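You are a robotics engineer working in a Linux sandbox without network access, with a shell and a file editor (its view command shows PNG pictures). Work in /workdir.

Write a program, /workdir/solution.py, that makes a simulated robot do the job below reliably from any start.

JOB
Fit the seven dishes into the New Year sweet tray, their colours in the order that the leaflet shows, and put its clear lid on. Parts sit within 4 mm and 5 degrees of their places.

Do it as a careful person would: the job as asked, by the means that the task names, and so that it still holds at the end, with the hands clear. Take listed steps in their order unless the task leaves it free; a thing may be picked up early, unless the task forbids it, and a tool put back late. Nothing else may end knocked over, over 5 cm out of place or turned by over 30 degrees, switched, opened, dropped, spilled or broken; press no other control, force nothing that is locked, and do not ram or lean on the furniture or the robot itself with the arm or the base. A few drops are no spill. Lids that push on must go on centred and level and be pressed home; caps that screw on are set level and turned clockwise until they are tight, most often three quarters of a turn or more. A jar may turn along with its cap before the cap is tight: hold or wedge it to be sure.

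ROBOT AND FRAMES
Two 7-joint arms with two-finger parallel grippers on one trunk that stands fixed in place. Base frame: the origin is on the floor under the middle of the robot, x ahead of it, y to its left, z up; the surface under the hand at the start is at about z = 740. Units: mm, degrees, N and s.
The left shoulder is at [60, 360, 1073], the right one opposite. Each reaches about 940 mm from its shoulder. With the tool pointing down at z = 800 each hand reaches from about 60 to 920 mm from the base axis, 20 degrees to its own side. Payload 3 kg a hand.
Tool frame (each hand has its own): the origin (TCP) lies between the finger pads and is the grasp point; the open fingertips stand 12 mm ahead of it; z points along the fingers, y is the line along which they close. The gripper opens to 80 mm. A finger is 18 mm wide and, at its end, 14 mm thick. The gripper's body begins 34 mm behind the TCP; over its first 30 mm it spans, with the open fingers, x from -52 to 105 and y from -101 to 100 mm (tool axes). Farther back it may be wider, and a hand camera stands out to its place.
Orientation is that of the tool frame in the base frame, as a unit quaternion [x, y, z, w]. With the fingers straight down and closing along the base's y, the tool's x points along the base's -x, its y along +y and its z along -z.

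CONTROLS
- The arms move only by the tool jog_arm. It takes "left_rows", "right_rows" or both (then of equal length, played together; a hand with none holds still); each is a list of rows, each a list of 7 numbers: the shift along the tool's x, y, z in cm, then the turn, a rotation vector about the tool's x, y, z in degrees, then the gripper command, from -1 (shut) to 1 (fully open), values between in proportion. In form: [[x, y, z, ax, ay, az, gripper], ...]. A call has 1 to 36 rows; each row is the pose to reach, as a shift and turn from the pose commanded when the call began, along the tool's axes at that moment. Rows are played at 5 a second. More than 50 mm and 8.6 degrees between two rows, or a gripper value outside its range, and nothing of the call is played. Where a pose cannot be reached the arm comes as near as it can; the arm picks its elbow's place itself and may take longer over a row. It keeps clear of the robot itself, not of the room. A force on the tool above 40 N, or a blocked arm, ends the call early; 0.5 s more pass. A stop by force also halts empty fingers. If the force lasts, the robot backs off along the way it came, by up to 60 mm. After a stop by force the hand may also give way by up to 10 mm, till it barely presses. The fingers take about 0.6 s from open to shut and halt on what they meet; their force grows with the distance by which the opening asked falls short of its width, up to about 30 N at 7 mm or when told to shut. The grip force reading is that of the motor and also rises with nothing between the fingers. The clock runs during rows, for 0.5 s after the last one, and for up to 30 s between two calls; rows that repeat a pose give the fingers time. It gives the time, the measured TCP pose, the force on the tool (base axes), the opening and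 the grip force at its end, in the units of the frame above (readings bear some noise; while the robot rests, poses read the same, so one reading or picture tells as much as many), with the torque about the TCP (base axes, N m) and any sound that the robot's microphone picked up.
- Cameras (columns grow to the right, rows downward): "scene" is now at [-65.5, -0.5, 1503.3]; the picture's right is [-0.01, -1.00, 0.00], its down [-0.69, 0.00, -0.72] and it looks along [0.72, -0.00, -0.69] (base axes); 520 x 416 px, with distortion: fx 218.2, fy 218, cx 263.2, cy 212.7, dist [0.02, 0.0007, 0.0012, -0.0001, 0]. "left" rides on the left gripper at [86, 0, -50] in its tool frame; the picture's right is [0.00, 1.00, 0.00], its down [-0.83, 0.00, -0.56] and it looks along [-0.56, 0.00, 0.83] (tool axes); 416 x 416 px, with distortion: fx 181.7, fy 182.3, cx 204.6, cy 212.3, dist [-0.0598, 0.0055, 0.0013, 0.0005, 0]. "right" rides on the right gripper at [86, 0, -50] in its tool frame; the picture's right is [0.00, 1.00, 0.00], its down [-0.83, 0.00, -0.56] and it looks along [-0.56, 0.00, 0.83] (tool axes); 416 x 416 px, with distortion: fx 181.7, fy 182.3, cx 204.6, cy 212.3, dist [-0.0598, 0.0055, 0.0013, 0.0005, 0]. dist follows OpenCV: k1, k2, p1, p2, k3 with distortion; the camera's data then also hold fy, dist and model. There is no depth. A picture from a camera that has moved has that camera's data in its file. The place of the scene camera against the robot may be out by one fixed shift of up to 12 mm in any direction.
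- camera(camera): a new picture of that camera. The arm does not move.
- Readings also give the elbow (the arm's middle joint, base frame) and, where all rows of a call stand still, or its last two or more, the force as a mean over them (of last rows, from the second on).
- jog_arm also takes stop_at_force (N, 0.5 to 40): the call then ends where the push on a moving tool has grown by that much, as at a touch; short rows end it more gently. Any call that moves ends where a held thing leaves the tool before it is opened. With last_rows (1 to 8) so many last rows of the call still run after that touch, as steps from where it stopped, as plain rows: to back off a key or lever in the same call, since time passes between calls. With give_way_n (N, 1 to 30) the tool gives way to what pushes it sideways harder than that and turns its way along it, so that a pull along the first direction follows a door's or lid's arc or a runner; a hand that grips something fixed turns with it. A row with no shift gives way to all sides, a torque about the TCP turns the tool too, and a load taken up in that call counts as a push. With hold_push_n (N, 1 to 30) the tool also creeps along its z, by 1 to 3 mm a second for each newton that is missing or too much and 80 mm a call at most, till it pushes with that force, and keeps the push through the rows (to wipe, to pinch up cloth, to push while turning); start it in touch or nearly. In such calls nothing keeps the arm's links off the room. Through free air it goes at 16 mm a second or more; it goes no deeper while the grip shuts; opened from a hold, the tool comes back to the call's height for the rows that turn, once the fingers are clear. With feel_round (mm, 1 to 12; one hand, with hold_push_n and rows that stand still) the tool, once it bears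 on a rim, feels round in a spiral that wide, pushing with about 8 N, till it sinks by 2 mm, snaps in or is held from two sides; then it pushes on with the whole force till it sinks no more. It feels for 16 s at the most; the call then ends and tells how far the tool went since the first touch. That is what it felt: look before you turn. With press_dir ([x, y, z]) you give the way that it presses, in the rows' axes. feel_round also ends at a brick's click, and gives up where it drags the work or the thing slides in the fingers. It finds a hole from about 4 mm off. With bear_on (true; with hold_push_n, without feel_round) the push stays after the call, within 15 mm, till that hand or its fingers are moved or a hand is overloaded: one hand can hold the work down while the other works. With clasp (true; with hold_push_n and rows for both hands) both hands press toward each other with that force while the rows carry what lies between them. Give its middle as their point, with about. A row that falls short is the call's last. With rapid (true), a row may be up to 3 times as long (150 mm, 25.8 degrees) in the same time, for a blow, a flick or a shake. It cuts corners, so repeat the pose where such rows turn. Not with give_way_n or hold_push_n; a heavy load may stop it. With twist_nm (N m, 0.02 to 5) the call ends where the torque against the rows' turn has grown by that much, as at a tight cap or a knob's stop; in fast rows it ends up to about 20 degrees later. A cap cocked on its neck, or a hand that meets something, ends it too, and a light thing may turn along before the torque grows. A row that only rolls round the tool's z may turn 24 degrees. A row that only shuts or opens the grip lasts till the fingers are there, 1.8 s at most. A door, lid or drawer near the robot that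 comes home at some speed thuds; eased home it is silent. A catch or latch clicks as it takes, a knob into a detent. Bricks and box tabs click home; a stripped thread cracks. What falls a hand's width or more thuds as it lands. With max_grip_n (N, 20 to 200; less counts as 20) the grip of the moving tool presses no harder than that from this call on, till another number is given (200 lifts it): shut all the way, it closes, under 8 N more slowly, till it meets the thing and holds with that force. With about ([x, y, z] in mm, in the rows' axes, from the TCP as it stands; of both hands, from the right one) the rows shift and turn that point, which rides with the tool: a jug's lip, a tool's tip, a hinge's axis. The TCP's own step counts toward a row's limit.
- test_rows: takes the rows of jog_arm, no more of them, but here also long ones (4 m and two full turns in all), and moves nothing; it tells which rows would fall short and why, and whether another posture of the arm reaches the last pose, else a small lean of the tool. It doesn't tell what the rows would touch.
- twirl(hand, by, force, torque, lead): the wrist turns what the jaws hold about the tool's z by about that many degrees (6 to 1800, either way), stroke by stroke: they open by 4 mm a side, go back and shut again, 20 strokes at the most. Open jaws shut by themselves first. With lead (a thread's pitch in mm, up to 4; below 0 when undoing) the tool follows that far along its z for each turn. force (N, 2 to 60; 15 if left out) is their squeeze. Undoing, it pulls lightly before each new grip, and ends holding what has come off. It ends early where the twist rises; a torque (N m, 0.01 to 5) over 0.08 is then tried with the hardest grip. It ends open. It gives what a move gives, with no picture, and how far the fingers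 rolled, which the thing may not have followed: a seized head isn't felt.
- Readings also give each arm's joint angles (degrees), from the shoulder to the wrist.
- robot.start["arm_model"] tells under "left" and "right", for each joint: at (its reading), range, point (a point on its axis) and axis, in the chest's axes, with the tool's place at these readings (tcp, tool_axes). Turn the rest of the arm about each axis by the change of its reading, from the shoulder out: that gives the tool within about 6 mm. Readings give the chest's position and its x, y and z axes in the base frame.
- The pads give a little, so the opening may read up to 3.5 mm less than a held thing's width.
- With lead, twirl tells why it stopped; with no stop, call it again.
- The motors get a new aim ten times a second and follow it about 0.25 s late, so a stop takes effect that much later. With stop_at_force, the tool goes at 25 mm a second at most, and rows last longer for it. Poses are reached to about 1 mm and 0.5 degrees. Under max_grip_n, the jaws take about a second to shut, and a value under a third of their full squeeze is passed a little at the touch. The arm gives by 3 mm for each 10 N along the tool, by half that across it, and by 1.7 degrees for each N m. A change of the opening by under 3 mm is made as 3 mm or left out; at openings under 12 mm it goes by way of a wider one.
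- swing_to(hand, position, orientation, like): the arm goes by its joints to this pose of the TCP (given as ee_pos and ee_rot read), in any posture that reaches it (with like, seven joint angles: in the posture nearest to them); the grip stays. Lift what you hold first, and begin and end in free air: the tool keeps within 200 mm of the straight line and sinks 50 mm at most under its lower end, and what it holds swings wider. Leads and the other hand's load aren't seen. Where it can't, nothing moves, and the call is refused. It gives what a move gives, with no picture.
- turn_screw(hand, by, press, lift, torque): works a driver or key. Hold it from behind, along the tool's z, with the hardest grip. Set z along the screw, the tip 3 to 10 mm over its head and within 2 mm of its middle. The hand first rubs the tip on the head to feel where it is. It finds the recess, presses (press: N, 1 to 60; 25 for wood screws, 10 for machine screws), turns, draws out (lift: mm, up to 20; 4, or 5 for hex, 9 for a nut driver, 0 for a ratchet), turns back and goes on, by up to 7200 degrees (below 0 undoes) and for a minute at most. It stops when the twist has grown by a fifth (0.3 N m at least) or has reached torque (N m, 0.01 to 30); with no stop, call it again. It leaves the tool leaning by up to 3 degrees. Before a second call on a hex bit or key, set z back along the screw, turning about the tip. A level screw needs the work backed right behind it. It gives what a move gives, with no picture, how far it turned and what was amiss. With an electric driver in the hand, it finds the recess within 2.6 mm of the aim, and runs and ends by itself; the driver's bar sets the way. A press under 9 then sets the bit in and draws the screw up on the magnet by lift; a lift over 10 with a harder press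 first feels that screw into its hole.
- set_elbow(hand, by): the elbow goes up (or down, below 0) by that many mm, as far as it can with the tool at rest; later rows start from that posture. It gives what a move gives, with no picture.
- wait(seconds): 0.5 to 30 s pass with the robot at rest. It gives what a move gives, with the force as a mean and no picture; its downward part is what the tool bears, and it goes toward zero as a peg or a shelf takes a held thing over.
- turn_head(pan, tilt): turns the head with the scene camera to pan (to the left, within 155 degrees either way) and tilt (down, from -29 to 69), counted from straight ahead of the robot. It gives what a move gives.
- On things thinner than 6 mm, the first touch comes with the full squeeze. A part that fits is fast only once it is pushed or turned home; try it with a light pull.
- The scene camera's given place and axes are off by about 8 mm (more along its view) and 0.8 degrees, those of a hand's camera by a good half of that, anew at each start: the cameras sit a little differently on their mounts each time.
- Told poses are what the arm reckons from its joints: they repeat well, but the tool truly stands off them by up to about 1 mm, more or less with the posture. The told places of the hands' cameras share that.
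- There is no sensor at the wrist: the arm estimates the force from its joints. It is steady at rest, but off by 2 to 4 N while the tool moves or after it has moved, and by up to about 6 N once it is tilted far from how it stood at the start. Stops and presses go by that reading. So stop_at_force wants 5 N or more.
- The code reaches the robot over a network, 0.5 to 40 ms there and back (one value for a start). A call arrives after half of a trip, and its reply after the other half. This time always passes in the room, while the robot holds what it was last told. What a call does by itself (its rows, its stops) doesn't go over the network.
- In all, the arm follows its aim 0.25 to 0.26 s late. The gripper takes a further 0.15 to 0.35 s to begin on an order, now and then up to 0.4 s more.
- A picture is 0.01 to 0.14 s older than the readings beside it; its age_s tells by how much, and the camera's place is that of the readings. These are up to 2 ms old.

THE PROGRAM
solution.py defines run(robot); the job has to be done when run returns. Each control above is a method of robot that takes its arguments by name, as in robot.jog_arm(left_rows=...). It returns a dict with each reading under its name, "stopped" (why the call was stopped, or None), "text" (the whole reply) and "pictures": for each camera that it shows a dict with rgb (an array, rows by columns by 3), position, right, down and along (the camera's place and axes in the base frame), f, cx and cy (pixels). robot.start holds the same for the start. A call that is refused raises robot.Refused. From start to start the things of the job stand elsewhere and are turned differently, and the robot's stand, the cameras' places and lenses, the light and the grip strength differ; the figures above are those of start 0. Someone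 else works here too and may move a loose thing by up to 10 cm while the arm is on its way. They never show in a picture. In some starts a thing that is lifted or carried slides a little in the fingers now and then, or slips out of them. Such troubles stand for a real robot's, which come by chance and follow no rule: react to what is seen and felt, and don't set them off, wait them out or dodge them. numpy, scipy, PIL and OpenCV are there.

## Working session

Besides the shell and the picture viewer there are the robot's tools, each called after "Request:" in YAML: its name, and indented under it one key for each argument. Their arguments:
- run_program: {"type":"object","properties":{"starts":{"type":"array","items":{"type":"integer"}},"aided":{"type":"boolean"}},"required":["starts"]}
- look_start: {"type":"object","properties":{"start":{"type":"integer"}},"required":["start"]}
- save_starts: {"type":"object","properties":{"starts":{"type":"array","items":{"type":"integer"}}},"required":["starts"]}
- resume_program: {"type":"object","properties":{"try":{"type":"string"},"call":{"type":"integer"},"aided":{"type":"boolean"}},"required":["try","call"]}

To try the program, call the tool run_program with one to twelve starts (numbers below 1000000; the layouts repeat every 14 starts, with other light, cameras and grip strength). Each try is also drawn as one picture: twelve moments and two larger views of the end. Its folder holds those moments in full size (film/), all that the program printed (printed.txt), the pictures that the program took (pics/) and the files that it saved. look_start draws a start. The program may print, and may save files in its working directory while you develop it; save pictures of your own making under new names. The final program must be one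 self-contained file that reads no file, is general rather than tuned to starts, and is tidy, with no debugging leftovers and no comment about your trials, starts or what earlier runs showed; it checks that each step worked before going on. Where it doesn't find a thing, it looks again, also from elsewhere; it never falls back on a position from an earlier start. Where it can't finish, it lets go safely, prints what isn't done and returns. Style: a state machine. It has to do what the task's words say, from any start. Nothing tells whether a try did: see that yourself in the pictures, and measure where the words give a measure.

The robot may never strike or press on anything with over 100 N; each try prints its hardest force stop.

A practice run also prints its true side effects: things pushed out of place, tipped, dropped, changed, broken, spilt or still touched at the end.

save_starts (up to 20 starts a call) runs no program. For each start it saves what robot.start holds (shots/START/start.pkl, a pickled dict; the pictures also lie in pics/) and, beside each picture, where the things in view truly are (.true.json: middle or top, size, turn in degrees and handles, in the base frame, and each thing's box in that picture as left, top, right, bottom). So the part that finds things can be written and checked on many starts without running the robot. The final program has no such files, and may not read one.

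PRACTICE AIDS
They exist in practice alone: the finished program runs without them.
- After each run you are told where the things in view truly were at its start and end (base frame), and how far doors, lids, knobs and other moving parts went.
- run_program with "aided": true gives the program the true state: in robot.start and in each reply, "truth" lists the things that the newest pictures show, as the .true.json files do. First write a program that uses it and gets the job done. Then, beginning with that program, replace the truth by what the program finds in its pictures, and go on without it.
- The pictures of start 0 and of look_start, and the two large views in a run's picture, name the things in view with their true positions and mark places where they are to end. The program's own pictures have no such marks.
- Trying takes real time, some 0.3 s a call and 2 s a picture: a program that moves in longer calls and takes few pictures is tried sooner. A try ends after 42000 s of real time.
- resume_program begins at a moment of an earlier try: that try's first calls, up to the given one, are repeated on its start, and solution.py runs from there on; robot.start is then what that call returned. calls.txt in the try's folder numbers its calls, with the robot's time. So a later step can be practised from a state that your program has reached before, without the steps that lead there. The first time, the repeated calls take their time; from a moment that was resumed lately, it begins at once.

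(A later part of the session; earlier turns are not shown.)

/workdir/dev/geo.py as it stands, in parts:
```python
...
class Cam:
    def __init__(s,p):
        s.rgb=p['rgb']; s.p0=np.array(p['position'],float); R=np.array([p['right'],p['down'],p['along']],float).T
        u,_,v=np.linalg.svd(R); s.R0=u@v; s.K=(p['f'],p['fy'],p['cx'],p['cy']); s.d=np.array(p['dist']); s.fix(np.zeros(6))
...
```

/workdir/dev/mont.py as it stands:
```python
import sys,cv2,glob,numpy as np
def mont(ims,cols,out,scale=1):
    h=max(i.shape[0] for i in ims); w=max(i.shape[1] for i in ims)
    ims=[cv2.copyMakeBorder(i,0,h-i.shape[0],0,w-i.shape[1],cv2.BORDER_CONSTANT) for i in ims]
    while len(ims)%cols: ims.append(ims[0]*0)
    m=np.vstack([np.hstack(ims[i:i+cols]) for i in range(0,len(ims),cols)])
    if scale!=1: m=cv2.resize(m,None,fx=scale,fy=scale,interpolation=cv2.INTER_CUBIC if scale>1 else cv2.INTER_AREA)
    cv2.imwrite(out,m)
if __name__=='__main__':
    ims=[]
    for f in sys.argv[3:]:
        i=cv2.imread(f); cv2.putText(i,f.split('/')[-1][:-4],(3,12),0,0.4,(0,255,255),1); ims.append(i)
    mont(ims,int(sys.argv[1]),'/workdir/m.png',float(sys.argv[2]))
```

Request:
run_program:
  starts: [7,29,38,49,30,37,52,3]
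  aided: true

```text
start 7: the program ran to its end; ended at 60 s after 40 calls; force stops 0; side effects: none; picture: runs/010_start7/film.png
truly, at the start (base frame, mm): lacquer sweet tray middle [812.0, -83.0, 751.0], turned -92.0 degrees; melon seed dish middle [620.0, 142.0, 756.0], turned -88.0 degrees; candied ginger dish middle [923.0, 252.0, 756.0], turned 70.0 degrees; sweet potato dish middle [598.0, -197.0, 756.0], turned -174.0 degrees; candied kumquat dish middle [734.0, 133.0, 756.0], turned -77.0 degrees; winter melon dish middle [786.0, 278.0, 756.0], turned 75.0 degrees; candied coconut dish middle [609.0, -56.0, 756.0], turned -6.0 degrees; tamarind dish middle [622.0, -318.0, 756.0], turned -65.0 degrees; clear tray lid middle [808.0, -358.0, 773.0], turned -79.0 degrees
truly, at the end (base frame, mm): lacquer sweet tray middle [812.0, -83.0, 751.0], turned -92.0 degrees; melon seed dish middle [620.0, 142.0, 756.0], turned -88.0 degrees; candied ginger dish middle [923.0, 252.0, 756.0], turned 70.0 degrees; sweet potato dish middle [598.0, -197.0, 756.0], turned -174.0 degrees; candied kumquat dish middle [734.0, 133.0, 756.0], turned -77.0 degrees; winter melon dish middle [786.0, 278.0, 756.0], turned 75.0 degrees; candied coconut dish middle [609.0, -56.0, 756.0], turned -6.0 degrees; tamarind dish middle [622.0, -318.0, 756.0], turned -65.0 degrees; clear tray lid middle [808.0, -358.0, 773.0], turned -79.0 degrees; leaflet middle [1078.0, -147.0, 873.0], turned -81.0 degrees

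start 29: the program ran to its end; ended at 60 s after 40 calls; force stops 0; side effects: none; picture: runs/010_start29/film.png
truly, at the start (base frame, mm): lacquer sweet tray middle [781.0, -36.0, 751.0], turned -93.0 degrees; melon seed dish middle [719.0, 140.0, 756.0], turned -72.0 degrees; candied ginger dish middle [914.0, 280.0, 756.0], turned 66.0 degrees; sweet potato dish middle [651.0, -225.0, 756.0], turned -162.0 degrees; candied kumquat dish middle [845.0, 169.0, 756.0], turned -125.0 degrees; winter melon dish middle [704.0, 261.0, 756.0], turned 102.0 degrees; candied coconut dish middle [596.0, 36.0, 756.0], turned 20.0 degrees; tamarind dish middle [590.0, -334.0, 756.0], turned -78.0 degrees; clear tray lid middle [826.0, -325.0, 773.0], turned -90.0 degrees
truly, at the end (base frame, mm): lacquer sweet tray middle [781.0, -36.0, 751.0], turned -93.0 degrees; melon seed dish middle [719.0, 140.0, 756.0], turned -72.0 degrees; candied ginger dish middle [914.0, 280.0, 756.0], turned 66.0 degrees; sweet potato dish middle [651.0, -225.0, 756.0], turned -162.0 degrees; candied kumquat dish middle [845.0, 169.0, 756.0], turned -125.0 degrees; winter melon dish middle [704.0, 261.0, 756.0], turned 102.0 degrees; candied coconut dish middle [596.0, 36.0, 756.0], turned 20.0 degrees; tamarind dish middle [590.0, -334.0, 756.0], turned -78.0 degrees; clear tray lid middle [826.0, -325.0, 773.0], turned -90.0 degrees; leaflet middle [1087.0, -90.0, 873.0], turned -102.0 degrees

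start 38: the program ran to its end; ended at 62 s after 40 calls; force stops 0; side effects: none; picture: runs/010_start38/film.png
truly, at the start (base frame, mm): lacquer sweet tray middle [794.0, -94.0, 751.0], turned -93.0 degrees; melon seed dish middle [685.0, 161.0, 756.0], turned -79.0 degrees; candied ginger dish middle [858.0, 247.0, 756.0], turned 87.0 degrees; sweet potato dish middle [622.0, -249.0, 756.0], turned -171.0 degrees; candied kumquat dish middle [862.0, 104.0, 756.0], turned -90.0 degrees; winter melon dish middle [626.0, 278.0, 756.0], turned 107.0 degrees; candied coconut dish middle [624.0, -2.0, 756.0], turned -10.0 degrees; tamarind dish middle [635.0, -400.0, 756.0], turned -61.0 degrees; clear tray lid middle [814.0, -336.0, 773.0], turned -85.0 degrees
truly, at the end (base frame, mm): lacquer sweet tray middle [794.0, -94.0, 751.0], turned -93.0 degrees; melon seed dish middle [685.0, 161.0, 756.0], turned -79.0 degrees; candied ginger dish middle [858.0, 247.0, 756.0], turned 87.0 degrees; sweet potato dish middle [622.0, -249.0, 756.0], turned -171.0 degrees; candied kumquat dish middle [862.0, 104.0, 756.0], turned -90.0 degrees; winter melon dish middle [626.0, 278.0, 756.0], turned 107.0 degrees; candied coconut dish middle [624.0, -2.0, 756.0], turned -10.0 degrees; tamarind dish middle [635.0, -400.0, 756.0], turned -61.0 degrees; clear tray lid middle [782.0, -391.0, 773.0], turned -86.0 degrees; leaflet middle [1069.0, 29.0, 873.0], turned -92.0 degrees

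start 49: the program ran to its end; ended at 60 s after 40 calls; force stops 0; side effects: none; picture: runs/010_start49/film.png
truly, at the start (base frame, mm): lacquer sweet tray middle [812.0, -84.0, 751.0], turned -92.0 degrees; melon seed dish middle [620.0, 142.0, 756.0], turned -88.0 degrees; candied ginger dish middle [924.0, 252.0, 756.0], turned 70.0 degrees; sweet potato dish middle [598.0, -198.0, 756.0], turned -174.0 degrees; candied kumquat dish middle [734.0, 133.0, 756.0], turned -77.0 degrees; winter melon dish middle [786.0, 278.0, 756.0], turned 75.0 degrees; candied coconut dish middle [609.0, -56.0, 756.0], turned -6.0 degrees; tamarind dish middle [622.0, -318.0, 756.0], turned -65.0 degrees; clear tray lid middle [808.0, -358.0, 773.0], turned -79.0 degrees
truly, at the end (base frame, mm): lacquer sweet tray middle [812.0, -84.0, 751.0], turned -92.0 degrees; melon seed dish middle [620.0, 142.0, 756.0], turned -88.0 degrees; candied ginger dish middle [924.0, 252.0, 756.0], turned 70.0 degrees; sweet potato dish middle [598.0, -198.0, 756.0], turned -174.0 degrees; candied kumquat dish middle [734.0, 133.0, 756.0], turned -77.0 degrees; winter melon dish middle [786.0, 278.0, 756.0], turned 75.0 degrees; candied coconut dish middle [609.0, -56.0, 756.0], turned -6.0 degrees; tamarind dish middle [622.0, -318.0, 756.0], turned -65.0 degrees; clear tray lid middle [808.0, -358.0, 773.0], turned -79.0 degrees; leaflet middle [1078.0, -147.0, 873.0], turned -81.0 degrees

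start 30: the program crashed; ended at 0 s after 1 calls; force stops 0; side effects: none; picture: runs/010_start30/film.png
truly, at the start (base frame, mm): lacquer sweet tray middle [812.0, -75.0, 751.0], turned -80.0 degrees; melon seed dish middle [719.0, 113.0, 756.0], turned -102.0 degrees; candied ginger dish middle [855.0, 261.0, 756.0], turned 99.0 degrees; sweet potato dish middle [600.0, -211.0, 756.0], turned -163.0 degrees; candied kumquat dish middle [841.0, 104.0, 756.0], turned -86.0 degrees; winter melon dish middle [727.0, 240.0, 756.0], turned 74.0 degrees; candied coconut dish middle [624.0, -15.0, 756.0], turned -25.0 degrees; tamarind dish middle [615.0, -333.0, 756.0], turned -48.0 degrees; clear tray lid middle [830.0, -361.0, 773.0], turned -94.0 degrees
truly, at the end (base frame, mm): lacquer sweet tray middle [812.0, -75.0, 751.0], turned -80.0 degrees; melon seed dish middle [719.0, 113.0, 756.0], turned -102.0 degrees; candied ginger dish middle [855.0, 261.0, 756.0], turned 99.0 degrees; sweet potato dish middle [600.0, -211.0, 756.0], turned -163.0 degrees; candied kumquat dish middle [841.0, 104.0, 756.0], turned -86.0 degrees; winter melon dish middle [727.0, 240.0, 756.0], turned 74.0 degrees; candied coconut dish middle [624.0, -15.0, 756.0], turned -25.0 degrees; tamarind dish middle [615.0, -333.0, 756.0], turned -48.0 degrees; clear tray lid middle [830.0, -361.0, 773.0], turned -94.0 degrees
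Traceback (most recent call last):
  File "solution.py", line 62, in run
    R.go([480,-450,1020])
    ~~~~^^^^^^^^^^^^^^^^^
  File "solution.py", line 35, in go
    s.last=s.r.jog_arm(**{s.side+'_rows':[[float(x) for x in r] for r in rows]},**kw)
           ~~~~~~~~~~~^^^^^^^^^^^^^^^^^^^^^^^^^^^^^^^^^^^^^^^^^^^^^^^^^^^^^^^^^^^^^^^
Refused: 1.005 is not a number from -1 to 1

start 37: the program ran to its end; ended at 60 s after 40 calls; force stops 0; side effects: none; picture: runs/010_start37/film.png
truly, at the start (base frame, mm): lacquer sweet tray middle [814.0, -71.0, 751.0], turned -82.0 degrees; melon seed dish middle [643.0, 151.0, 756.0], turned -87.0 degrees; candied ginger dish middle [842.0, 289.0, 756.0], turned 87.0 degrees; sweet potato dish middle [636.0, -133.0, 756.0], turned -167.0 degrees; candied kumquat dish middle [847.0, 195.0, 756.0], turned -115.0 degrees; winter melon dish middle [692.0, 294.0, 756.0], turned 128.0 degrees; candied coconut dish middle [606.0, 13.0, 756.0], turned 4.0 degrees; tamarind dish middle [612.0, -354.0, 756.0], turned -62.0 degrees; clear tray lid middle [833.0, -378.0, 773.0], turned -87.0 degrees
truly, at the end (base frame, mm): lacquer sweet tray middle [814.0, -71.0, 751.0], turned -82.0 degrees; melon seed dish middle [643.0, 151.0, 756.0], turned -87.0 degrees; candied ginger dish middle [842.0, 289.0, 756.0], turned 87.0 degrees; sweet potato dish middle [636.0, -133.0, 756.0], turned -167.0 degrees; candied kumquat dish middle [847.0, 195.0, 756.0], turned -115.0 degrees; winter melon dish middle [692.0, 294.0, 756.0], turned 128.0 degrees; candied coconut dish middle [606.0, 13.0, 756.0], turned 4.0 degrees; tamarind dish middle [612.0, -354.0, 756.0], turned -62.0 degrees; clear tray lid middle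 [833.0, -378.0, 773.0], turned -87.0 degrees; leaflet middle [1111.0, -128.0, 873.0], turned -91.0 degrees

start 52: the program ran to its end; ended at 60 s after 40 calls; force stops 0; side effects: none; picture: runs/010_start52/film.png
truly, at the start (base frame, mm): lacquer sweet tray middle [794.0, -94.0, 751.0], turned -93.0 degrees; melon seed dish middle [685.0, 161.0, 756.0], turned -79.0 degrees; candied ginger dish middle [858.0, 246.0, 756.0], turned 87.0 degrees; sweet potato dish middle [622.0, -250.0, 756.0], turned -171.0 degrees; candied kumquat dish middle [862.0, 103.0, 756.0], turned -90.0 degrees; winter melon dish middle [626.0, 278.0, 756.0], turned 107.0 degrees; candied coconut dish middle [624.0, -3.0, 756.0], turned -10.0 degrees; tamarind dish middle [634.0, -400.0, 756.0], turned -61.0 degrees; clear tray lid middle [814.0, -337.0, 773.0], turned -85.0 degrees
truly, at the end (base frame, mm): lacquer sweet tray middle [794.0, -94.0, 751.0], turned -93.0 degrees; melon seed dish middle [685.0, 161.0, 756.0], turned -79.0 degrees; candied ginger dish middle [858.0, 246.0, 756.0], turned 87.0 degrees; sweet potato dish middle [622.0, -250.0, 756.0], turned -171.0 degrees; candied kumquat dish middle [862.0, 103.0, 756.0], turned -90.0 degrees; winter melon dish middle [626.0, 278.0, 756.0], turned 107.0 degrees; candied coconut dish middle [624.0, -3.0, 756.0], turned -10.0 degrees; tamarind dish middle [634.0, -400.0, 756.0], turned -61.0 degrees; clear tray lid middle [814.0, -337.0, 773.0], turned -85.0 degrees; leaflet middle [1069.0, 28.0, 873.0], turned -92.0 degrees

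start 3: the program ran to its end; ended at 62 s after 40 calls; force stops 0; side effects: none; picture: runs/010_start3/film.png
truly, at the start (base frame, mm): lacquer sweet tray middle [799.0, -49.0, 751.0], turned -85.0 degrees; melon seed dish middle [706.0, 146.0, 756.0], turned -81.0 degrees; candied ginger dish middle [855.0, 266.0, 756.0], turned 81.0 degrees; sweet potato dish middle [617.0, -219.0, 756.0], turned 176.0 degrees; candied kumquat dish middle [821.0, 137.0, 756.0], turned -99.0 degrees; winter melon dish middle [733.0, 287.0, 756.0], turned 91.0 degrees; candied coconut dish middle [596.0, 13.0, 756.0], turned 4.0 degrees; tamarind dish middle [626.0, -344.0, 756.0], turned -68.0 degrees; clear tray lid middle [876.0, -361.0, 773.0], turned -54.0 degrees
truly, at the end (base frame, mm): lacquer sweet tray middle [799.0, -49.0, 751.0], turned -85.0 degrees; melon seed dish middle [706.0, 146.0, 756.0], turned -81.0 degrees; candied ginger dish middle [855.0, 266.0, 756.0], turned 81.0 degrees; sweet potato dish middle [617.0, -219.0, 756.0], turned 176.0 degrees; candied kumquat dish middle [821.0, 137.0, 756.0], turned -99.0 degrees; winter melon dish middle [733.0, 287.0, 756.0], turned 91.0 degrees; candied coconut dish middle [596.0, 13.0, 756.0], turned 4.0 degrees; tamarind dish middle [626.0, -344.0, 756.0], turned -68.0 degrees; clear tray lid middle [876.0, -361.0, 773.0], turned -54.0 degrees; leaflet middle [1036.0, 13.0, 873.0], turned -90.0 degrees
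```

```bash
cd /workdir; mkdir -p src
cat > src/1_geometry.py <<'E'
"""Fits seven dishes into the New Year sweet tray as its leaflet shows, and puts the lid on.

The parts are found by fitting their outlines to the hand cameras' pictures. Each dish is
pinched by a wall, since the tray has no room for fingers around it. The job runs as a state
machine (class Job). Units: mm, degrees, N. Poses are 4 x 4 matrices in the base frame.
"""
import itertools
from dataclasses import dataclass

import cv2
import numpy as np
from scipy.optimize import least_squares, linear_sum_assignment
from scipy.spatial.transform import Rotation

# ------------------------------------------------------------------ measures of the parts
TABLE = 740.0
DISH_HEIGHT, RIM_HEIGHT, RIM_RADIUS, SWEETS_HEIGHT = 33.0, 31.5, 1.3, 21.0
SLOT_RADIUS = 64.0                  # from the tray's middle to the middle of an outer dish
TRAY_RADIUS, TRAY_FLOOR, TRAY_HEIGHT = 107.0, 9.0, 23.0
TRAY_WALL_INSIDE, TRAY_WALL_MIDDLE = 95.5, 98.3
TRAY_PROFILE = ((107.0, 0.5), (107.0, 6.0), (100.5, 17.0), (98.0, 23.0))    # radius, height
RIDGE_SECTION = np.array([(-1.0, 9.0), (1.0, 9.0), (1.0, 15.5), (0.0, 18.5), (-1.0, 15.5)])
RIDGE_APOTHEM = 31.8
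LID_RADIUS, LID_PLATE, LID_HEIGHT, LID_SEAT = 105.0, 42.0, 66.0, 6.0
KNOB_PROFILE = ((10.7, 50.0), (10.7, 62.0), (7.0, 66.0))
LEAFLET_WIDTH, LEAFLET_LENGTH, LEAFLET_LEAN = 400.0, 285.0, 20.0

UP = np.array([0.0, 0.0, 1.0])


# ------------------------------------------------------------------ geometry
def unit(vectors):
    return vectors / np.maximum(np.linalg.norm(vectors, axis=-1, keepdims=True), 1e-9)


def wrap(angle, period=360.0):
    return (angle + period / 2) % period - period / 2


def heading(angle):
    """The level unit vector (or vectors) at that angle from the x axis."""
    angle = np.radians(angle)
    return np.stack([np.cos(angle), np.sin(angle), np.zeros_like(angle)], -1)


def bearing(vector):
    return np.degrees(np.arctan2(vector[..., 1], vector[..., 0]))


def screw(values):
    """The pose made of a shift and a rotation vector."""
    matrix = np.eye(4)
    matrix[:3, :3] = cv2.Rodrigues(np.radians(np.asarray(values[3:6], float)))[0]
    matrix[:3, 3] = values[:3]
    return matrix


def level(x=0.0, y=0.0, z=0.0, yaw=0.0):
    return screw([x, y, z, 0.0, 0.0, yaw])


def raised(pose, height):
    return level(z=height) @ pose


def inverse(pose):
    return np.linalg.inv(pose)


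def placed(pose, points):
    return points @ pose[:3, :3].T + pose[:3, 3]


def yaw_of(pose):
    return bearing(pose[..., :3, 0])


def tilt_of(pose):
    return np.degrees(np.arccos(np.clip(abs(pose[2, 2]), 0.0, 1.0)))


def turn_between(first, second):
    return np.degrees(Rotation.from_matrix(first[:3, :3].T @ second[:3, :3]).magnitude())


def apart(first, second):
    """The level distance between two poses."""
    return np.linalg.norm(first[:2, 3] - second[:2, 3])


def flattened(pose, z):
    return level(pose[0, 3], pose[1, 3], z, yaw_of(pose))


def circle(radius, z, count):
    return heading(np.arange(count) * 360.0 / count) * radius + UP * z


def cross_level(eye, points, z):
    """Where the lines of sight from the eye to the points pass the height z."""
    rays = points - eye
    return eye + rays * ((z - eye[2]) / np.minimum(rays[:, 2], -1e-6))[:, None]


def convex_hull(points):
    """The hull of level points, counter-clockwise."""
    return cv2.convexHull(np.float32(points[:, :2]))[:, 0].astype(float)


def depth_inside(polygon, points):
    """How far the points lie inside a convex, counter-clockwise polygon."""
    sides = unit(np.roll(polygon, -1, 0) - polygon)
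    offsets = points[..., None, :2] - polygon
    return (sides[:, 0] * offsets[..., 1] - sides[:, 1] * offsets[..., 0]).min(-1)


def along_sides(starts, ends, spacing, margin):
    """Evenly spread points on straight sides, and the sides' directions there."""
    points, tangents = [], []
    for start, end in zip(starts, ends):
        length = np.linalg.norm(end - start)
        steps = np.linspace(margin, length - margin, int((length - 2 * margin) / spacing) + 1)
        points.append(start + unit(end - start) * steps[:, None])
        tangents.append(np.tile(unit(end - start), (len(steps), 1)))
    return np.vstack(points), np.vstack(tangents)


E
cat > src/2_vision.py <<'E'
# ------------------------------------------------------------------ pictures
LIGHT, WARM, GOLD = range(3)        # the channels of a picture
WEAKEST_EDGE = np.array([3.0, 3.0, 3.0])


class Picture:
    """A hand camera's picture, with the pose and the opening of that hand."""

    def __init__(self, data, tool, opening, mount):
        self.rgb = np.asarray(data["rgb"], np.float32)
        self.tool = tool
        self.focal = np.array([data["f"], data.get("fy", data["f"])])
        self.centre = np.array([data["cx"], data["cy"]])
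        self.distortion = np.asarray(data.get("dist", np.zeros(5)), float)
        self.told = np.eye(4)
        axes = np.array([data["right"], data["down"], data["along"]], float).T
        self.told[:3, :3] = Rotation.from_matrix(axes).as_matrix()
        self.told[:3, 3] = data["position"]
        self.set_mount(mount)
        self.balanced = self.rgb / self._colour_cast()
        red, green, blue = self.balanced.transpose(2, 0, 1)
        smooth = cv2.GaussianBlur(green + blue, (0, 0), 1.0)
        self.channels = [cv2.GaussianBlur(channel, (0, 0), 0.5) for channel in (
            self.rgb.mean(2), red - blue, 200.0 * (green - blue) / (smooth + 20.0))]
        self.gripper = self.cover(self._gripper_solids(opening))

    def set_mount(self, mount):
        """Corrects the told pose of the camera by the error of its mount."""
        self.camera = self.told @ screw(mount)
        self.eye = self.camera[:3, 3]

    def _colour_cast(self):
        """The commonest nearly grey colour, which is the table's."""
        pixels = cv2.blur(self.rgb, (5, 5))[:-50:3, ::3].reshape(-1, 3) + 1.0
        pixels = pixels[(pixels.max(1) < 240) & (pixels.min(1) > 25)]
        ratios = np.log(pixels[:, [0, 2]] / pixels[:, [1]])
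        counts, bins, _ = np.histogram2d(*ratios.T, bins=50, range=[[-0.45, 0.45]] * 2)
        peak = np.unravel_index(cv2.GaussianBlur(counts, (0, 0), 1.0).argmax(), counts.shape)
        red, blue = np.exp(bins[list(peak)] + (bins[1] - bins[0]) / 2)
        return np.float32([red, 1.0, blue])

    def _gripper_solids(self, opening):
        def block(*levels):
            return np.array([(x, y, z) for half, ys, z in levels for x in (-half, half) for y in ys])

        pad = block((9.5, (0, 14), 12), (9.5, (0, 17), -6))
        link = block((9.5, (6, 17), 0), (10, (8, 27), -22), (12, (6, 32), -36))
        fingers = [(part + [0, opening / 2, 0]) * [1, side, 1]
                   for part in (pad, link) for side in (-1, 1)]
        body = [block((27, (y, y + 25), -34), (40, (y, y + 25), -55)) for y in range(-100, 100, 25)]
        return [placed(self.tool, solid) for solid in fingers + body]

    def project(self, points):
        local = (points - self.eye) @ self.camera[:3, :3]
        flat = local[..., :2] / np.maximum(local[..., 2:], 1.0)
        flat = flat * np.minimum(1.0, 2.2 / np.linalg.norm(flat + 1e-9, axis=-1, keepdims=True))
        x, y = flat[..., 0], flat[..., 1]
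        square = x * x + y * y
        k1, k2, p1, p2, k3 = self.distortion
        radial = 1 + square * (k1 + square * (k2 + square * k3))
        bent = np.stack([x * radial + 2 * p1 * x * y + p2 * (square + 2 * x * x),
                         y * radial + p1 * (square + 2 * y * y) + 2 * p2 * x * y], -1)
        return bent * self.focal + self.centre

    def cover(self, solids):
        """The mask of the pixels on or beside these convex solids."""
        mask = np.zeros(self.rgb.shape[:2], np.uint8)
        for solid in solids:
            cv2.fillConvexPoly(mask, cv2.convexHull(np.int32(np.round(self.project(solid)))), 1)
        return cv2.dilate(mask, cv2.getStructuringElement(cv2.MORPH_ELLIPSE, (7, 7))) > 0

    def shows(self, pixels, covered=None):
        """Which pixels lie in the picture, off the gripper and off the covered mask."""
        height, width = self.gripper.shape
        columns = np.clip(np.round(pixels[..., 0]), 0, width - 1).astype(int)
        rows = np.clip(np.round(pixels[..., 1]), 0, height - 1).astype(int)
        hidden = self.gripper if covered is None else self.gripper | covered
        inside = (columns > 3) & (columns < width - 4) & (rows > 3) & (rows < height - 4)
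        return inside & ~hidden[rows, columns]

    @staticmethod
    def sample(image, pixels):
        """The image's values at a two-dimensional array of pixels."""
        return cv2.remap(image, np.float32(pixels), None, cv2.INTER_LINEAR,
                         borderMode=cv2.BORDER_REPLICATE)

    def colour(self, points, covered=None):
        """The median colour of those points that are in view, or None."""
        pixels = self.project(points)
        pixels = pixels[self.shows(pixels, covered)]
        if len(pixels) < 8:
            return None
        values = self.sample(self.balanced, pixels[None])[0]
        sound = self.sample(self.rgb, pixels[None])[0].max(1) < 245
        return np.median(values[sound] if sound.sum() >= 8 else values, 0)


def saturation(rgb):
    return 1.0 - (rgb.min(-1) + 8.0) / (rgb.max(-1) + 8.0)


def hue(rgb):
    red, green, blue = rgb
    return np.degrees(np.arctan2(np.sqrt(3) * (green - blue), 2 * red - green - blue))


def colour_gap(first, second):
    return np.hypot(wrap(hue(first) - hue(second)), 25 * (saturation(first) - saturation(second)))


# ------------------------------------------------------------------ outlines of the parts
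# An outline is an array with one row for each edge point, in the frame of its part: the point,
# the edge's direction, the direction in which the channel's value rises, and that channel.
def edges(points, tangents, rising, channel):
    return np.column_stack([points, tangents, rising, np.full(len(points), channel)])


def swept_edges(eye, points, tangents, section, channel):
    """Both silhouettes of a bar with that cross-section, which runs through the points."""
    across = np.cross(UP, tangents)
    corners = points[:, None] + across[:, None] * section[:, :1] + UP * section[:, 1:]
    sideways = unit(np.cross(corners.mean(1) - eye, tangents))
    spread = (unit(corners - eye) * sideways[:, None]).sum(-1)
    rows = np.arange(len(points))
    return np.vstack([edges(corners[rows, spread.argmin(1)], tangents, sideways, channel),
                      edges(corners[rows, spread.argmax(1)], tangents, -sideways, channel)])


def turned_edges(eye, profile, count, channel):
    """The silhouette of a round part, made of the outermost arcs of its profile's circles."""
    found = []
    for radius, z in profile:
        points = circle(radius, z, count)
        outermost = np.ones(count, bool)
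        for other, height in profile:
            outermost &= np.linalg.norm(cross_level(eye, points, height)[:, :2], axis=1) > other - 1e-3
        outward = circle(1.0, 0.0, count)[outermost]
        found.append(edges(points[outermost], np.cross(UP, outward), -outward, channel))
    return found


class DishShape:
    """A thin-walled dish. Its frame stands in the middle of its foot."""

    def __init__(self, corners, period):
        self.corners = np.asarray(corners, float)
        self.period = period
        foot = np.column_stack([self.corners, np.zeros(len(corners))])
        self.sides = foot, np.roll(foot, -1, 0)
        self.rim, self.tangents = along_sides(*self.sides, 3.5, 3.0)
        self.rim += UP * RIM_HEIGHT
        outside = foot + unit(foot) * 1.6
        self.solid = np.vstack([outside, outside + UP * DISH_HEIGHT])
        grid = np.mgrid[-45:46:3, -45:46:3, 0:1].reshape(3, -1).T
        self.sweets = grid[depth_inside(self.corners, grid) > 5] + UP * SWEETS_HEIGHT

    def outline(self, eye):
        return swept_edges(eye, self.rim, self.tangents, circle(RIM_RADIUS, 0, 16)[:, :2], LIGHT)

    def colour(self, picture, pose, covered=None):
        eye = placed(inverse(pose), picture.eye)
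        visible = depth_inside(self.corners, cross_level(eye, self.sweets, DISH_HEIGHT)) > 4
        return picture.colour(placed(pose, self.sweets[visible]), covered)


SECTOR = DishShape(np.array([(35.6, -16.2), (81.8, -42.9), (89.7, -22.4), (92.45, 0.0), (89.7, 22.4),
                             (81.8, 42.9), (35.6, 16.2)]) - [SLOT_RADIUS, 0.0], 360.0)
HEXAGON = DishShape(heading(np.arange(30.0, 360.0, 60.0))[:, :2] * 28.0 / np.cos(np.pi / 6), 60.0)


def tray_outline(eye):
    """The tray's silhouette and its ridges. Its x axis runs through an outer compartment."""
    spokes = heading(np.arange(30.0, 360.0, 60.0))
    hub = spokes * RIDGE_APOTHEM / np.cos(np.pi / 6)
    points, tangents = along_sides(np.vstack([hub, hub]),
                                   np.vstack([np.roll(hub, -1, 0), spokes * 90.0]), 5.0, 6.0)
    ridges = swept_edges(eye, points, tangents, RIDGE_SECTION, GOLD)
    over_wall = np.linalg.norm(cross_level(eye, ridges[:, :3], TRAY_HEIGHT)[:, :2], axis=1)
    return np.vstack(turned_edges(eye, TRAY_PROFILE, 120, WARM)
                     + [ridges[over_wall < TRAY_WALL_INSIDE - 3]])


def knob_outline(eye):
    """The flanks and the far edge of the lid's knob. The lid's frame stands in its foot."""
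    (radius, low), (_, high), _ = KNOB_PROFILE
    swing = np.degrees(np.arccos(min(1.0, radius / np.linalg.norm(eye[:2]))))
    found = turned_edges(eye, KNOB_PROFILE, 40, WARM)[1:]
    if np.linalg.norm(eye[:2]) > 3 * radius:
        for outward in heading(bearing(eye) + np.array([-swing, swing])):
            points = outward * radius + UP * np.linspace(low, high, 6)[:, None]
            found.append(edges(points, np.tile(UP, (6, 1)), np.tile(-outward, (6, 1)), WARM))
    return np.vstack(found)


def moved_outline(outline, pose):
    """The outline of a part as seen in the frame in which it has that pose."""
    def in_frame(eye):
        rows = outline(placed(inverse(pose), eye))
        turn = pose[:3, :3].T
        return edges(placed(pose, rows[:, :3]), rows[:, 3:6] @ turn, rows[:, 6:9] @ turn, rows[:, 9])
    return in_frame


# ------------------------------------------------------------------ fitting outlines
@dataclass
class Match:
    """Points of an outline, and the edges that a picture has near them."""
    points: np.ndarray
    pixels: np.ndarray
    normals: np.ndarray
    channels: np.ndarray
    weights: np.ndarray
    share_in_view: float

    def misses(self, picture, pose):
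        return ((picture.project(placed(pose, self.points)) - self.pixels) * self.normals).sum(1)


@dataclass
class Fit:
    pose: np.ndarray
    support: float          # the share of the outline in view that lies on edges
    match: Match


def match_edges(picture, outline, pose, reach, covered):
    """Looks across the outline for edges up to `reach` pixels away."""
    rows = outline(placed(inverse(pose), picture.eye))
    points, turn = placed(pose, rows[:, :3]), pose[:3, :3].T
    pixels = picture.project(points)
    along = unit(picture.project(points + rows[:, 3:6] @ turn) - pixels)
    normals = along[:, ::-1] * [1, -1]
    rising = picture.project(points + rows[:, 6:9] @ turn) - pixels
    normals *= np.where((normals * rising).sum(1) < 0, -1, 1)[:, None]
    seen = picture.shows(pixels, covered)
    rows, pixels, along, normals = rows[seen], pixels[seen], along[seen], normals[seen]
    channels = rows[:, 9].astype(int)

    steps = np.arange(-reach - 1, reach + 1.01, 0.5)
    across = pixels[:, None] + normals[:, None] * steps[:, None]
    profiles = np.zeros(across.shape[:2])
    for channel in np.unique(channels):
        own = channels == channel
        for shift in (-1.2, 0.0, 1.2):
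            profiles[own] += picture.sample(
                picture.channels[channel], across[own] + along[own, None] * shift) / 3
    slopes = (profiles[:, 2:] - profiles[:, :-2]) / WEAKEST_EDGE[channels, None]
    before, here, after = slopes[:, :-2], slopes[:, 1:-1], slopes[:, 2:]
    steps = steps[2:-2]
    peaks = (here >= before) & (here > after) & (here > 1.0)
    merit = np.where(peaks, np.sqrt(abs(here)) * np.exp(-(steps / reach) ** 2), 0.0)
    best = np.arange(len(rows)), merit.argmax(1)
    bend = np.minimum(before[best] - 2 * here[best] + after[best], -1e-6)
    offsets = steps[best[1]] + 0.25 * np.clip((before[best] - after[best]) / bend, -1, 1)
    weights = np.where(peaks[best], np.clip(here[best] / 4.0, 0.0, 1.0), 0.0)
    return Match(rows[:, :3], pixels + normals * offsets[:, None], normals, channels, weights,
                 seen.mean())


def fit_outline(picture, outline, guess, freedom, covered=None, frame=None, reaches=(6, 4, 2.5, 2)):
    """Moves a guessed pose until the outline lies on the picture's edges.

    `freedom` tells how far the pose may be off along and about the axes of `frame`. Blur widens
    thin lines, so each channel also gets an offset of its edges.
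    """
    frame = guess if frame is None else frame
    local = inverse(frame) @ guess
    stiffness = 1.0 / np.square(np.r_[freedom, 0.3, 0.3, 0.3])
    values = np.zeros(9)
    for reach in reaches:
        match = match_edges(picture, outline, frame @ screw(values) @ local, reach, covered)
        widening = np.eye(3)[match.channels]

        def misses(trial):
            return match.misses(picture, frame @ screw(trial) @ local) - widening @ trial[6:]

        errors = misses(values)
        slopes = np.column_stack([(misses(values + 0.01 * step) - errors) / 0.01
                                  for step in np.eye(9)[:6]] + [-widening])
        for scale in (reach, reach / 2, reach / 3):
            weighted = slopes.T * match.weights / (1 + (errors / scale) ** 2) ** 2
            change = np.linalg.solve(weighted @ slopes + np.diag(stiffness),
                                     -weighted @ errors - stiffness * values)
            values, errors = values + change, errors + slopes @ change
    hits = (match.weights > 0) & (abs(errors) < 0.9)
    return Fit(frame @ screw(values) @ local, hits.sum() / max(len(hits), 12), match)


STANDING = (15.0, 15.0, 1.0, 0.1, 0.1, 10.0)        # the freedom of a part that stands level
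LOOSE = (10.0, 10.0, 8.0, 8.0, 8.0, 10.0)


# ------------------------------------------------------------------ searching the table
class TableView:
    """A picture redrawn as a map of the level plane at some height over the table."""
    CELL = 2.0
    GRID = np.mgrid[400:1100:CELL, -650:600:CELL].transpose(1, 2, 0)

    def __init__(self, picture, height, covered=None):
        self.z = TABLE + height
        points = np.dstack([self.GRID, np.full(self.GRID.shape[:2], self.z)])
        pixels = picture.project(points)
        distance = np.linalg.norm(points - picture.eye, axis=-1)
        self.valid = (picture.shows(pixels, covered) & (distance < 520)
                      & (picture.eye[2] - self.z > 0.38 * distance))
        self.rgb = picture.sample(picture.balanced, pixels)
        self.coloured = np.clip((saturation(self.rgb) - 0.12) / 0.15, 0, 1) * self.valid

    def mean_within(self, values, inner, outer, least):
        """The mean of the visible values in a ring about each cell; 0 if too little is seen."""
        size = int(outer / self.CELL)
        radii = np.hypot(*np.mgrid[-size:size + 1, -size:size + 1]) * self.CELL
        kernel = np.float32((radii >= inner) & (radii <= outer))
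        total, count = (cv2.filter2D(np.float32(layer), -1, kernel / kernel.sum(),
                                     borderType=cv2.BORDER_CONSTANT)
                        for layer in (values * self.valid, self.valid))
        return total / np.maximum(count, least)

    def peaks(self, scores, least, distance, count):
        """The cells of the highest scores that lie at least that distance apart."""
        scores = np.float32(scores)
        for _ in range(count):
            row, column = np.unravel_index(scores.argmax(), scores.shape)
            if scores[row, column] < least:
                return
            yield row, column
            cv2.circle(scores, (int(column), int(row)), int(distance / self.CELL), 0.0, -1)


@dataclass
class Sighting:
    shape: DishShape
    pose: np.ndarray
    colour: np.ndarray
    quality: float


def rim_scores(view, shape, rows, columns):
    """For each of these cells, how well a rim fits about it, and at which yaw."""
    white = cv2.GaussianBlur(np.log(view.rgb.min(2) + 15.0), (0, 0), 0.5)
    border = 30
    lines = []
    for x, y, _ in heading(np.arange(0.0, 180.0, 15.0)) * 5.0 / view.CELL:
        beside = (cv2.warpAffine(white, np.float32([[1, 0, side * y], [0, 1, side * x]]),
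                                 white.shape[::-1]) for side in (-1, 1))
        line = sum(np.clip((white - other) / 0.25, -0.3, 1) for other in beside) / 2
        lines.append(np.pad(np.where(view.valid, line, 0.3), border))
    lines = np.array(lines)
    yaws = np.arange(0.0, shape.period, 4.0)
    scores = []
    for yaw in yaws:
        cells = np.round(placed(level(yaw=yaw), shape.rim[::2]) / view.CELL).astype(int) + border
        ways = np.round((bearing(shape.tangents[::2]) + yaw + 90) / 15).astype(int) % 12
        scores.append(lines[ways, rows[:, None] + cells[:, 0], columns[:, None] + cells[:, 1]].mean(1))
    return np.max(scores, 0), yaws[np.argmax(scores, 0)]


def find_dishes(picture, covered=None, foot=0.0):
    """The dishes that stand with their feet at that height over the table."""
    view = TableView(picture, foot + RIM_HEIGHT, covered)
    rows, columns = np.nonzero(view.mean_within(view.coloured, 0, 26, 0.6) > 0.12)
    if not len(rows):
        return []
    found = []
    for shape in (SECTOR, HEXAGON):
        scores, yaws = np.zeros((2, *view.valid.shape))
        scores[rows, columns], yaws[rows, columns] = rim_scores(view, shape, rows, columns)
        for cell in view.peaks(scores, 0.42, 12, 16):
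            guess = level(*view.GRID[cell], TABLE + foot, yaws[cell])
            fit = fit_outline(picture, shape.outline, guess, (6, 6, 2.5, 0.1, 0.1, 6), covered,
                              reaches=(3, 2.5, 2))
            colour = shape.colour(picture, fit.pose, covered)
            if (fit.support > 0.55 and fit.match.share_in_view > 0.7 and colour is not None
                    and saturation(colour) > 0.13):
                quality = fit.support * np.sqrt(fit.match.share_in_view) * (0.5 + scores[cell] / 2)
                found.append(Sighting(shape, fit.pose, colour, quality))
    return distinct(found)


def distinct(sightings):
    """Of sightings that overlap, the best one."""
    kept = []
    for sighting in sorted(sightings, key=lambda each: -each.quality):
        if all(apart(sighting.pose, other.pose) > 45 for other in kept):
            kept.append(sighting)
    return kept


def find_tray(picture, covered=None):
    """The best fit of the tray: a large red disc."""
    view = TableView(picture, 14.0, covered)
    red = np.clip((view.rgb[..., 0] / (view.rgb[..., 1:].max(2) + 5) - 1.3) / 0.4, 0, 1)
    scores = view.mean_within(red, 70, 102, 0.6) - view.mean_within(red, 112, 130, 0.6)
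    fits = []
    for cell in view.peaks(scores, 0.3, 60, 2):
        guess = level(*view.GRID[cell], TABLE)
        centred = fit_outline(picture, tray_outline, guess, STANDING[:5] + (0.1,), covered,
                              reaches=(12, 6, 3)).pose
        fits += [fit_outline(picture, tray_outline, centred @ level(yaw=yaw), (3, 3, 2.5, 0.1, 0.1, 6),
                             covered, reaches=(4, 2.5, 2)) for yaw in np.arange(0.0, 60.0, 6.0)]
    fits = [fit for fit in fits if fit.support > 0.55 and fit.match.share_in_view > 0.3]
    return max(fits, key=lambda fit: fit.support, default=None)


def find_knobs(picture, covered=None, foot=0.0):
    """Fits of the lid's knob: a small golden spot with nothing coloured about it."""
    view = TableView(picture, foot + 57.0, covered)
    red, green, blue = view.rgb.transpose(2, 0, 1)
    golden = view.coloured * (green > blue + 0.35 * (red - blue)) * (red > green)
    scores = view.mean_within(golden, 0, 9, 0.9) - 2 * view.mean_within(golden, 24, 36, 0.5)
    fits = [fit_outline(picture, knob_outline, level(*view.GRID[cell], TABLE + foot),
                        (8, 8, 0.5, 0.1, 0.1, 0.1), covered) for cell in view.peaks(scores, 0.6, 30, 6)]
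    return [fit for fit in fits if fit.support > 0.6 and fit.match.share_in_view > 0.7]


def camera_mount(views, start):
    """The error of a camera's mount that makes fits of one dish from several sides agree."""
    def misses(values):
        pose = level(*values[6:8], TABLE, values[8])
        offsets = values[9:].reshape(-1, 3)
        errors = []
        for (picture, fit), offset in zip(views, offsets):
            picture.set_mount(values[:6])
            errors.append(fit.match.misses(picture, level(*offset) @ pose) * fit.match.weights)
        return np.concatenate(errors + [values[:6] / (4, 4, 6, 0.4, 0.4, 0.4), offsets.ravel() / 0.5])

    first = views[0][1].pose
    values = np.r_[start, first[:2, 3], yaw_of(first), np.zeros(3 * len(views))]
    values = least_squares(misses, values, loss="soft_l1", f_scale=1.0, max_nfev=30).x
    return values[:6], level(*values[6:8], TABLE, values[8])


E
cat > dev/lib.py <<'E'
import glob,sys,pickle,json,time
sys.path.insert(0,'/workdir/dev')
from mont import mont
for _f in sorted(glob.glob('/workdir/src/*.py')): exec(compile(open(_f).read(),_f,'exec'))
np.set_printoptions(suppress=True,linewidth=200,precision=2)
def tool_of(r,side):
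    T=np.eye(4); T[:3,:3]=Rotation.from_quat(r[side+'_ee_rot']).as_matrix(); T[:3,3]=r[side+'_ee_pos']; return T
def pic(r,side,mount=np.zeros(6)): return Picture(r['pictures'][side],tool_of(r,side),r[side+'_width'],mount)
def draw(p,items,k=2,mask=True,covered=None):
    im=cv2.resize(np.uint8(p.rgb[...,::-1]),None,fx=k,fy=k,interpolation=cv2.INTER_CUBIC)
    if mask:
        m=cv2.resize(np.uint8(p.gripper if covered is None else p.gripper|covered),None,fx=k,fy=k,interpolation=0); cv2.drawContours(im,cv2.findContours(m,cv2.RETR_LIST,1)[0],-1,(255,128,0),1)
    for outline,T in items:
        u=p.project(placed(T,outline(placed(inverse(T),p.eye))[:,:3]))
        for x,y in u:
            x,y=int(round((x+.5)*k-.5)),int(round((y+.5)*k-.5))
            if 0<=x<im.shape[1] and 0<=y<im.shape[0]: im[y,x]=(0,255,0); im[y,x-1]=(0,255,0)
    return im
E
cat > dev/t1.py <<'E'
from lib import *
for s in (7,29,38,49,37,52,3):
    L=pickle.load(open(f'/workdir/runs/010_start{s}/log.pkl','rb'))
    TT={t['name']:t for _,_,r in L[::-1] for t in r['truth']}
    for i,(tag,side,r) in enumerate(L):
        if tag not in('survey','leaf'): continue
        t0=time.time(); p=pic(r,side); F=find_dishes(p); tr=find_tray(p); kn=find_knobs(p)
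        out=[]
        for f in F:
            n,t=min(TT.items(),key=lambda kv:np.linalg.norm(np.array(kv[1]['centre'][:2])-f.pose[:2,3])); d=np.linalg.norm(np.array(t['centre'][:2])-f.pose[:2,3]); e=wrap(yaw_of(f.pose)-t['yaw'],f.shape.period)
            out.append(f"{n.split()[-2][:4]} q{f.quality:.2f} h{hue(f.colour):.0f}"+(f" BAD({f.pose[:2,3]},{e:.0f})" if d>12 or abs(e)>4 else ''))
        print(s,side[0],tag[:4],'%.1fs'%(time.time()-t0),'|'.join(out),'T',None if tr is None else (round(tr.support,2).item(),round(wrap(yaw_of(tr.pose)-TT['lacquer sweet tray']['yaw'],60),1).item()),'K',[(round(k.support,2).item(),round(np.linalg.norm(k.pose[:2,3]-TT['clear tray lid']['centre'][:2]))) for k in kn])
E
cd dev; python3 t1.py
```

```text
Traceback (most recent call last):
  File "/workdir/dev/t1.py", line 7, in <module>
    t0=time.time(); p=pic(r,side); F=find_dishes(p); tr=find_tray(p); kn=find_knobs(p)
                      ~~~^^^^^^^^
  File "/workdir/dev/lib.py", line 8, in pic
    def pic(r,side,mount=np.zeros(6)): return Picture(r['pictures'][side],tool_of(r,side),r[side+'_width'],mount)
                                                                          ~~~~~~~^^^^^^^^
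  File "/workdir/dev/lib.py", line 7, in tool_of
    T=np.eye(4); T[:3,:3]=Rotation.from_quat(r[side+'_ee_rot']).as_matrix(); T[:3,3]=r[side+'_ee_pos']; return T
                                             ~^^^^^^^^^^^^^^^^
KeyError: 'left_ee_rot'
```

```bash
cd /workdir; ls src dev; python3 - <<'E'
import pickle
L=pickle.load(open('runs/010_start7/log.pkl','rb')); print(L[0][2].keys(), L[0][2]['text'][:200])
E
python3 - <<'E'
import re
s=open('/workdir/dev/lib.py').read()
a=s.index('def tool_of'); b=s.index('def draw')
s=s[:a]+'''CAM=np.eye(4); CAM[:3,3]=[86,0,-50]; _a=np.radians(34.11); CAM[:3,:3]=np.array([[0,1,0],[-np.cos(_a),0,-np.sin(_a)],[-np.sin(_a),0,np.cos(_a)]]).T
def pic(r,side,mount=np.zeros(6),opening=80):
    d=r['pictures'][side]; T=np.eye(4); T[:3,:3]=np.array([d['right'],d['down'],d['along']]).T; T[:3,3]=d['position']
    return Picture(d,T@inverse(CAM),opening,mount)
'''+s[b:]
open('/workdir/dev/lib.py','w').write(s)
E
cd dev; python3 t1.py
```

```text
dev:
base.py
crop.py
e1.py
e2.py
e3.py
e4.py
e5.py
geo.py
lib.py
m1.py
m2.py
m3.py
m4.py
mont.py
t1.py
v1.py
x1.npy
x2.npy

src:
1_geometry.py
2_vision.py
dict_keys(['stopped', 'text', 'taken', 'truth', 'pictures']) taken
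7 l surv 0.9s melo q0.91 h97|seed q0.91 h3|kumq q0.89 h25|ging q0.88 h40|swee q0.49 h5 BAD([809.7  -10.64],-179) T (0.88, 0.0) K [(0.64, 622)]
7 l surv 1.1s kumq q0.90 h26|ging q0.90 h43|melo q0.88 h98|seed q0.84 h4|swee q0.45 h5 BAD([809.81 -12.54],-180) T (0.87, 0.0) K [(0.62, 337), (0.67, 604)]
7 r surv 1.1s tama q1.00 h21|pota q0.98 h-64|coco q0.97 h-15 T (0.92, 0.3) K [(1.0, 3), (0.7, 284), (0.61, 266)]
7 r surv 1.6s kumq q0.96 h29|pota q0.96 h-64|coco q0.96 h-15|tama q0.96 h21|seed q0.95 h3|ging q0.83 h45 T (0.93, 0.2) K [(0.96, 7), (0.64, 400), (0.79, 328), (0.84, 415), (0.73, 292), (0.63, 321)]
7 r leaf 1.2s ging q0.84 h43 T (0.91, 0.1) K [(0.69, 406), (0.75, 331), (0.83, 418), (0.72, 325), (0.68, 303)]
29 l surv 1.0s melo q0.91 h98|ging q0.86 h43|seed q0.81 h3|coco q0.72 h-15|kumq q0.66 h27|swee q0.41 h5 BAD([774.23  47.12],-178) T (0.77, -1.7) K [(0.69, 508), (0.68, 611)]
29 l surv 1.1s melo q0.97 h99|kumq q0.82 h28|seed q0.82 h3|ging q0.79 h46 T (0.86, -1.0) K [(0.76, 453), (0.79, 484), (0.67, 592)]
29 r surv 1.1s tama q0.95 h19|pota q0.93 h-64|swee q0.47 h3 BAD([716.36 -78.82],-59)|swee q0.44 h3 BAD([ 766.44 -110.12],-1) T (0.88, -0.0) K [(1.0, 2)]
29 r surv 1.6s pota q0.98 h-63|seed q0.97 h3|kumq q0.89 h28|coco q0.74 h-16|ging q0.72 h45 T (0.98, -0.1) K [(0.98, 6), (0.75, 233), (0.73, 381), (0.61, 372), (0.77, 487)]
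29 r leaf 1.3s kumq q0.91 h28|ging q0.72 h44 T (0.96, -0.3) K [(0.98, 5), (0.75, 483), (0.61, 551), (0.73, 297)]
38 l surv 1.2s melo q0.95 h94|seed q0.85 h4|ging q0.75 h44 T (0.84, -0.2) K [(0.75, 544), (0.87, 578)]
38 l surv 1.5s seed q0.97 h3|melo q0.85 h99|kumq q0.82 h28|ging q0.78 h46|coco q0.66 h-10 T (0.76, -0.4) K [(0.65, 552), (0.87, 478), (0.73, 579)]
38 r surv 1.1s tama q0.97 h20|pota q0.95 h-61 T (0.92, 0.1) K [(1.0, 3)]
38 r surv 1.5s coco q0.99 h-17|seed q0.97 h4|pota q0.91 h-61|ging q0.84 h45|kumq q0.71 h28 T (0.9, 0.0) K [(0.93, 5), (0.67, 406), (0.69, 411)]
38 r leaf 1.4s kumq q0.86 h29 T (0.92, -0.2) K [(1.0, 4), (0.68, 582)]
49 l surv 1.0s melo q0.88 h96|kumq q0.87 h27|ging q0.79 h44|seed q0.44 h5 T (0.84, -0.2) K []
49 l surv 1.2s kumq q0.93 h27|melo q0.77 h101|ging q0.75 h46|seed q0.54 h3|swee q0.44 h5 BAD([811.5  -12.83],179) T (0.83, -0.5) K [(0.62, 336)]
49 r surv 1.3s coco q0.94 h-14|tama q0.92 h21|pota q0.92 h-62 T (0.79, 0.1) K [(0.97, 5), (0.63, 333), (0.68, 296)]
49 r surv 1.7s coco q0.97 h-14|kumq q0.94 h28|pota q0.93 h-62|tama q0.92 h21|seed q0.79 h4|ging q0.64 h45 T (0.91, 0.1) K [(0.98, 11), (0.74, 411), (0.78, 331), (0.78, 419), (0.69, 328), (0.74, 288)]
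49 r leaf 1.3s ging q0.72 h43 T (0.83, 0.2) K [(0.89, 328), (0.87, 418), (0.69, 323), (0.72, 305)]
37 l surv 1.3s ging q0.88 h47|melo q0.87 h99|kumq q0.63 h27|seed q0.59 h3|swee q0.49 h6 BAD([745.3  -16.14],-121)|swee q0.45 h5 BAD([790.95  17.78],-179)|swee q0.45 h6 BAD([797.49 -36.43],-0) T (0.74, -0.4) K []
37 l surv 1.1s melo q0.95 h102|seed q0.94 h3|kumq q0.88 h27|ging q0.84 h48|coco q0.73 h-19|swee q0.46 h5 BAD([751.68 -26.87],-121) T (0.76, -0.9) K [(0.62, 481)]
37 r surv 1.0s tama q0.94 h21|pota q0.90 h-64 T (0.79, -0.9) K [(1.0, 8)]
37 r surv 1.2s coco q0.99 h-20|seed q0.95 h4|kumq q0.90 h28|pota q0.86 h-64 T (0.9, -0.3) K [(0.92, 8), (0.73, 482), (0.68, 471), (0.62, 384), (0.72, 247)]
37 r leaf 1.2s kumq q0.89 h29 T (0.78, 0.0) K [(0.75, 382), (0.69, 467), (0.79, 478)]
52 l surv 1.3s melo q0.97 h96|seed q0.94 h3|ging q0.80 h44 T (0.82, -1.5) K [(0.69, 543), (0.89, 577)]
52 l surv 1.4s seed q0.98 h3|coco q0.94 h-15|melo q0.89 h101|kumq q0.88 h28|ging q0.79 h46 T (0.8, -1.3) K [(0.7, 553), (0.73, 477), (0.85, 577)]
52 r surv 1.0s tama q0.95 h20|pota q0.92 h-62 T (0.83, -0.8) K [(0.95, 3)]
52 r surv 1.5s pota q0.95 h-62|coco q0.91 h-16|seed q0.90 h4|ging q0.84 h45|kumq q0.64 h28 T (0.95, -0.6) K [(0.98, 5), (0.7, 399), (0.78, 472), (0.67, 405), (0.78, 312)]
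52 r leaf 1.4s kumq q0.87 h29 T (0.85, -0.4) K [(0.65, 468)]
3 l surv 1.2s ging q0.94 h43|melo q0.92 h95|seed q0.85 h4|kumq q0.78 h26|swee q0.44 h6 BAD([788.07  13.76],180) T (0.89, -0.1) K [(0.64, 508), (0.89, 551)]
3 l surv 1.4s melo q0.89 h99|kumq q0.88 h28|ging q0.87 h45|seed q0.87 h3|swee q0.45 h5 BAD([790.31  13.8 ],177) T (0.87, -0.4) K [(0.65, 518), (0.78, 452), (0.84, 554), (0.66, 250)]
3 r surv 0.9s pota q1.00 h-62|tama q0.98 h21 T (0.83, -0.5) K [(0.95, 4)]
3 r surv 1.6s pota q1.00 h-60|seed q0.97 h3|coco q0.94 h-14|kumq q0.88 h28|ging q0.81 h43|tama q0.78 h20 T (0.91, -0.2) K [(0.9, 8), (0.71, 371)]
3 r leaf 1.5s kumq q0.93 h28 T (0.87, -0.4) K [(0.74, 439), (0.92, 8), (0.64, 567), (0.75, 349)]
```

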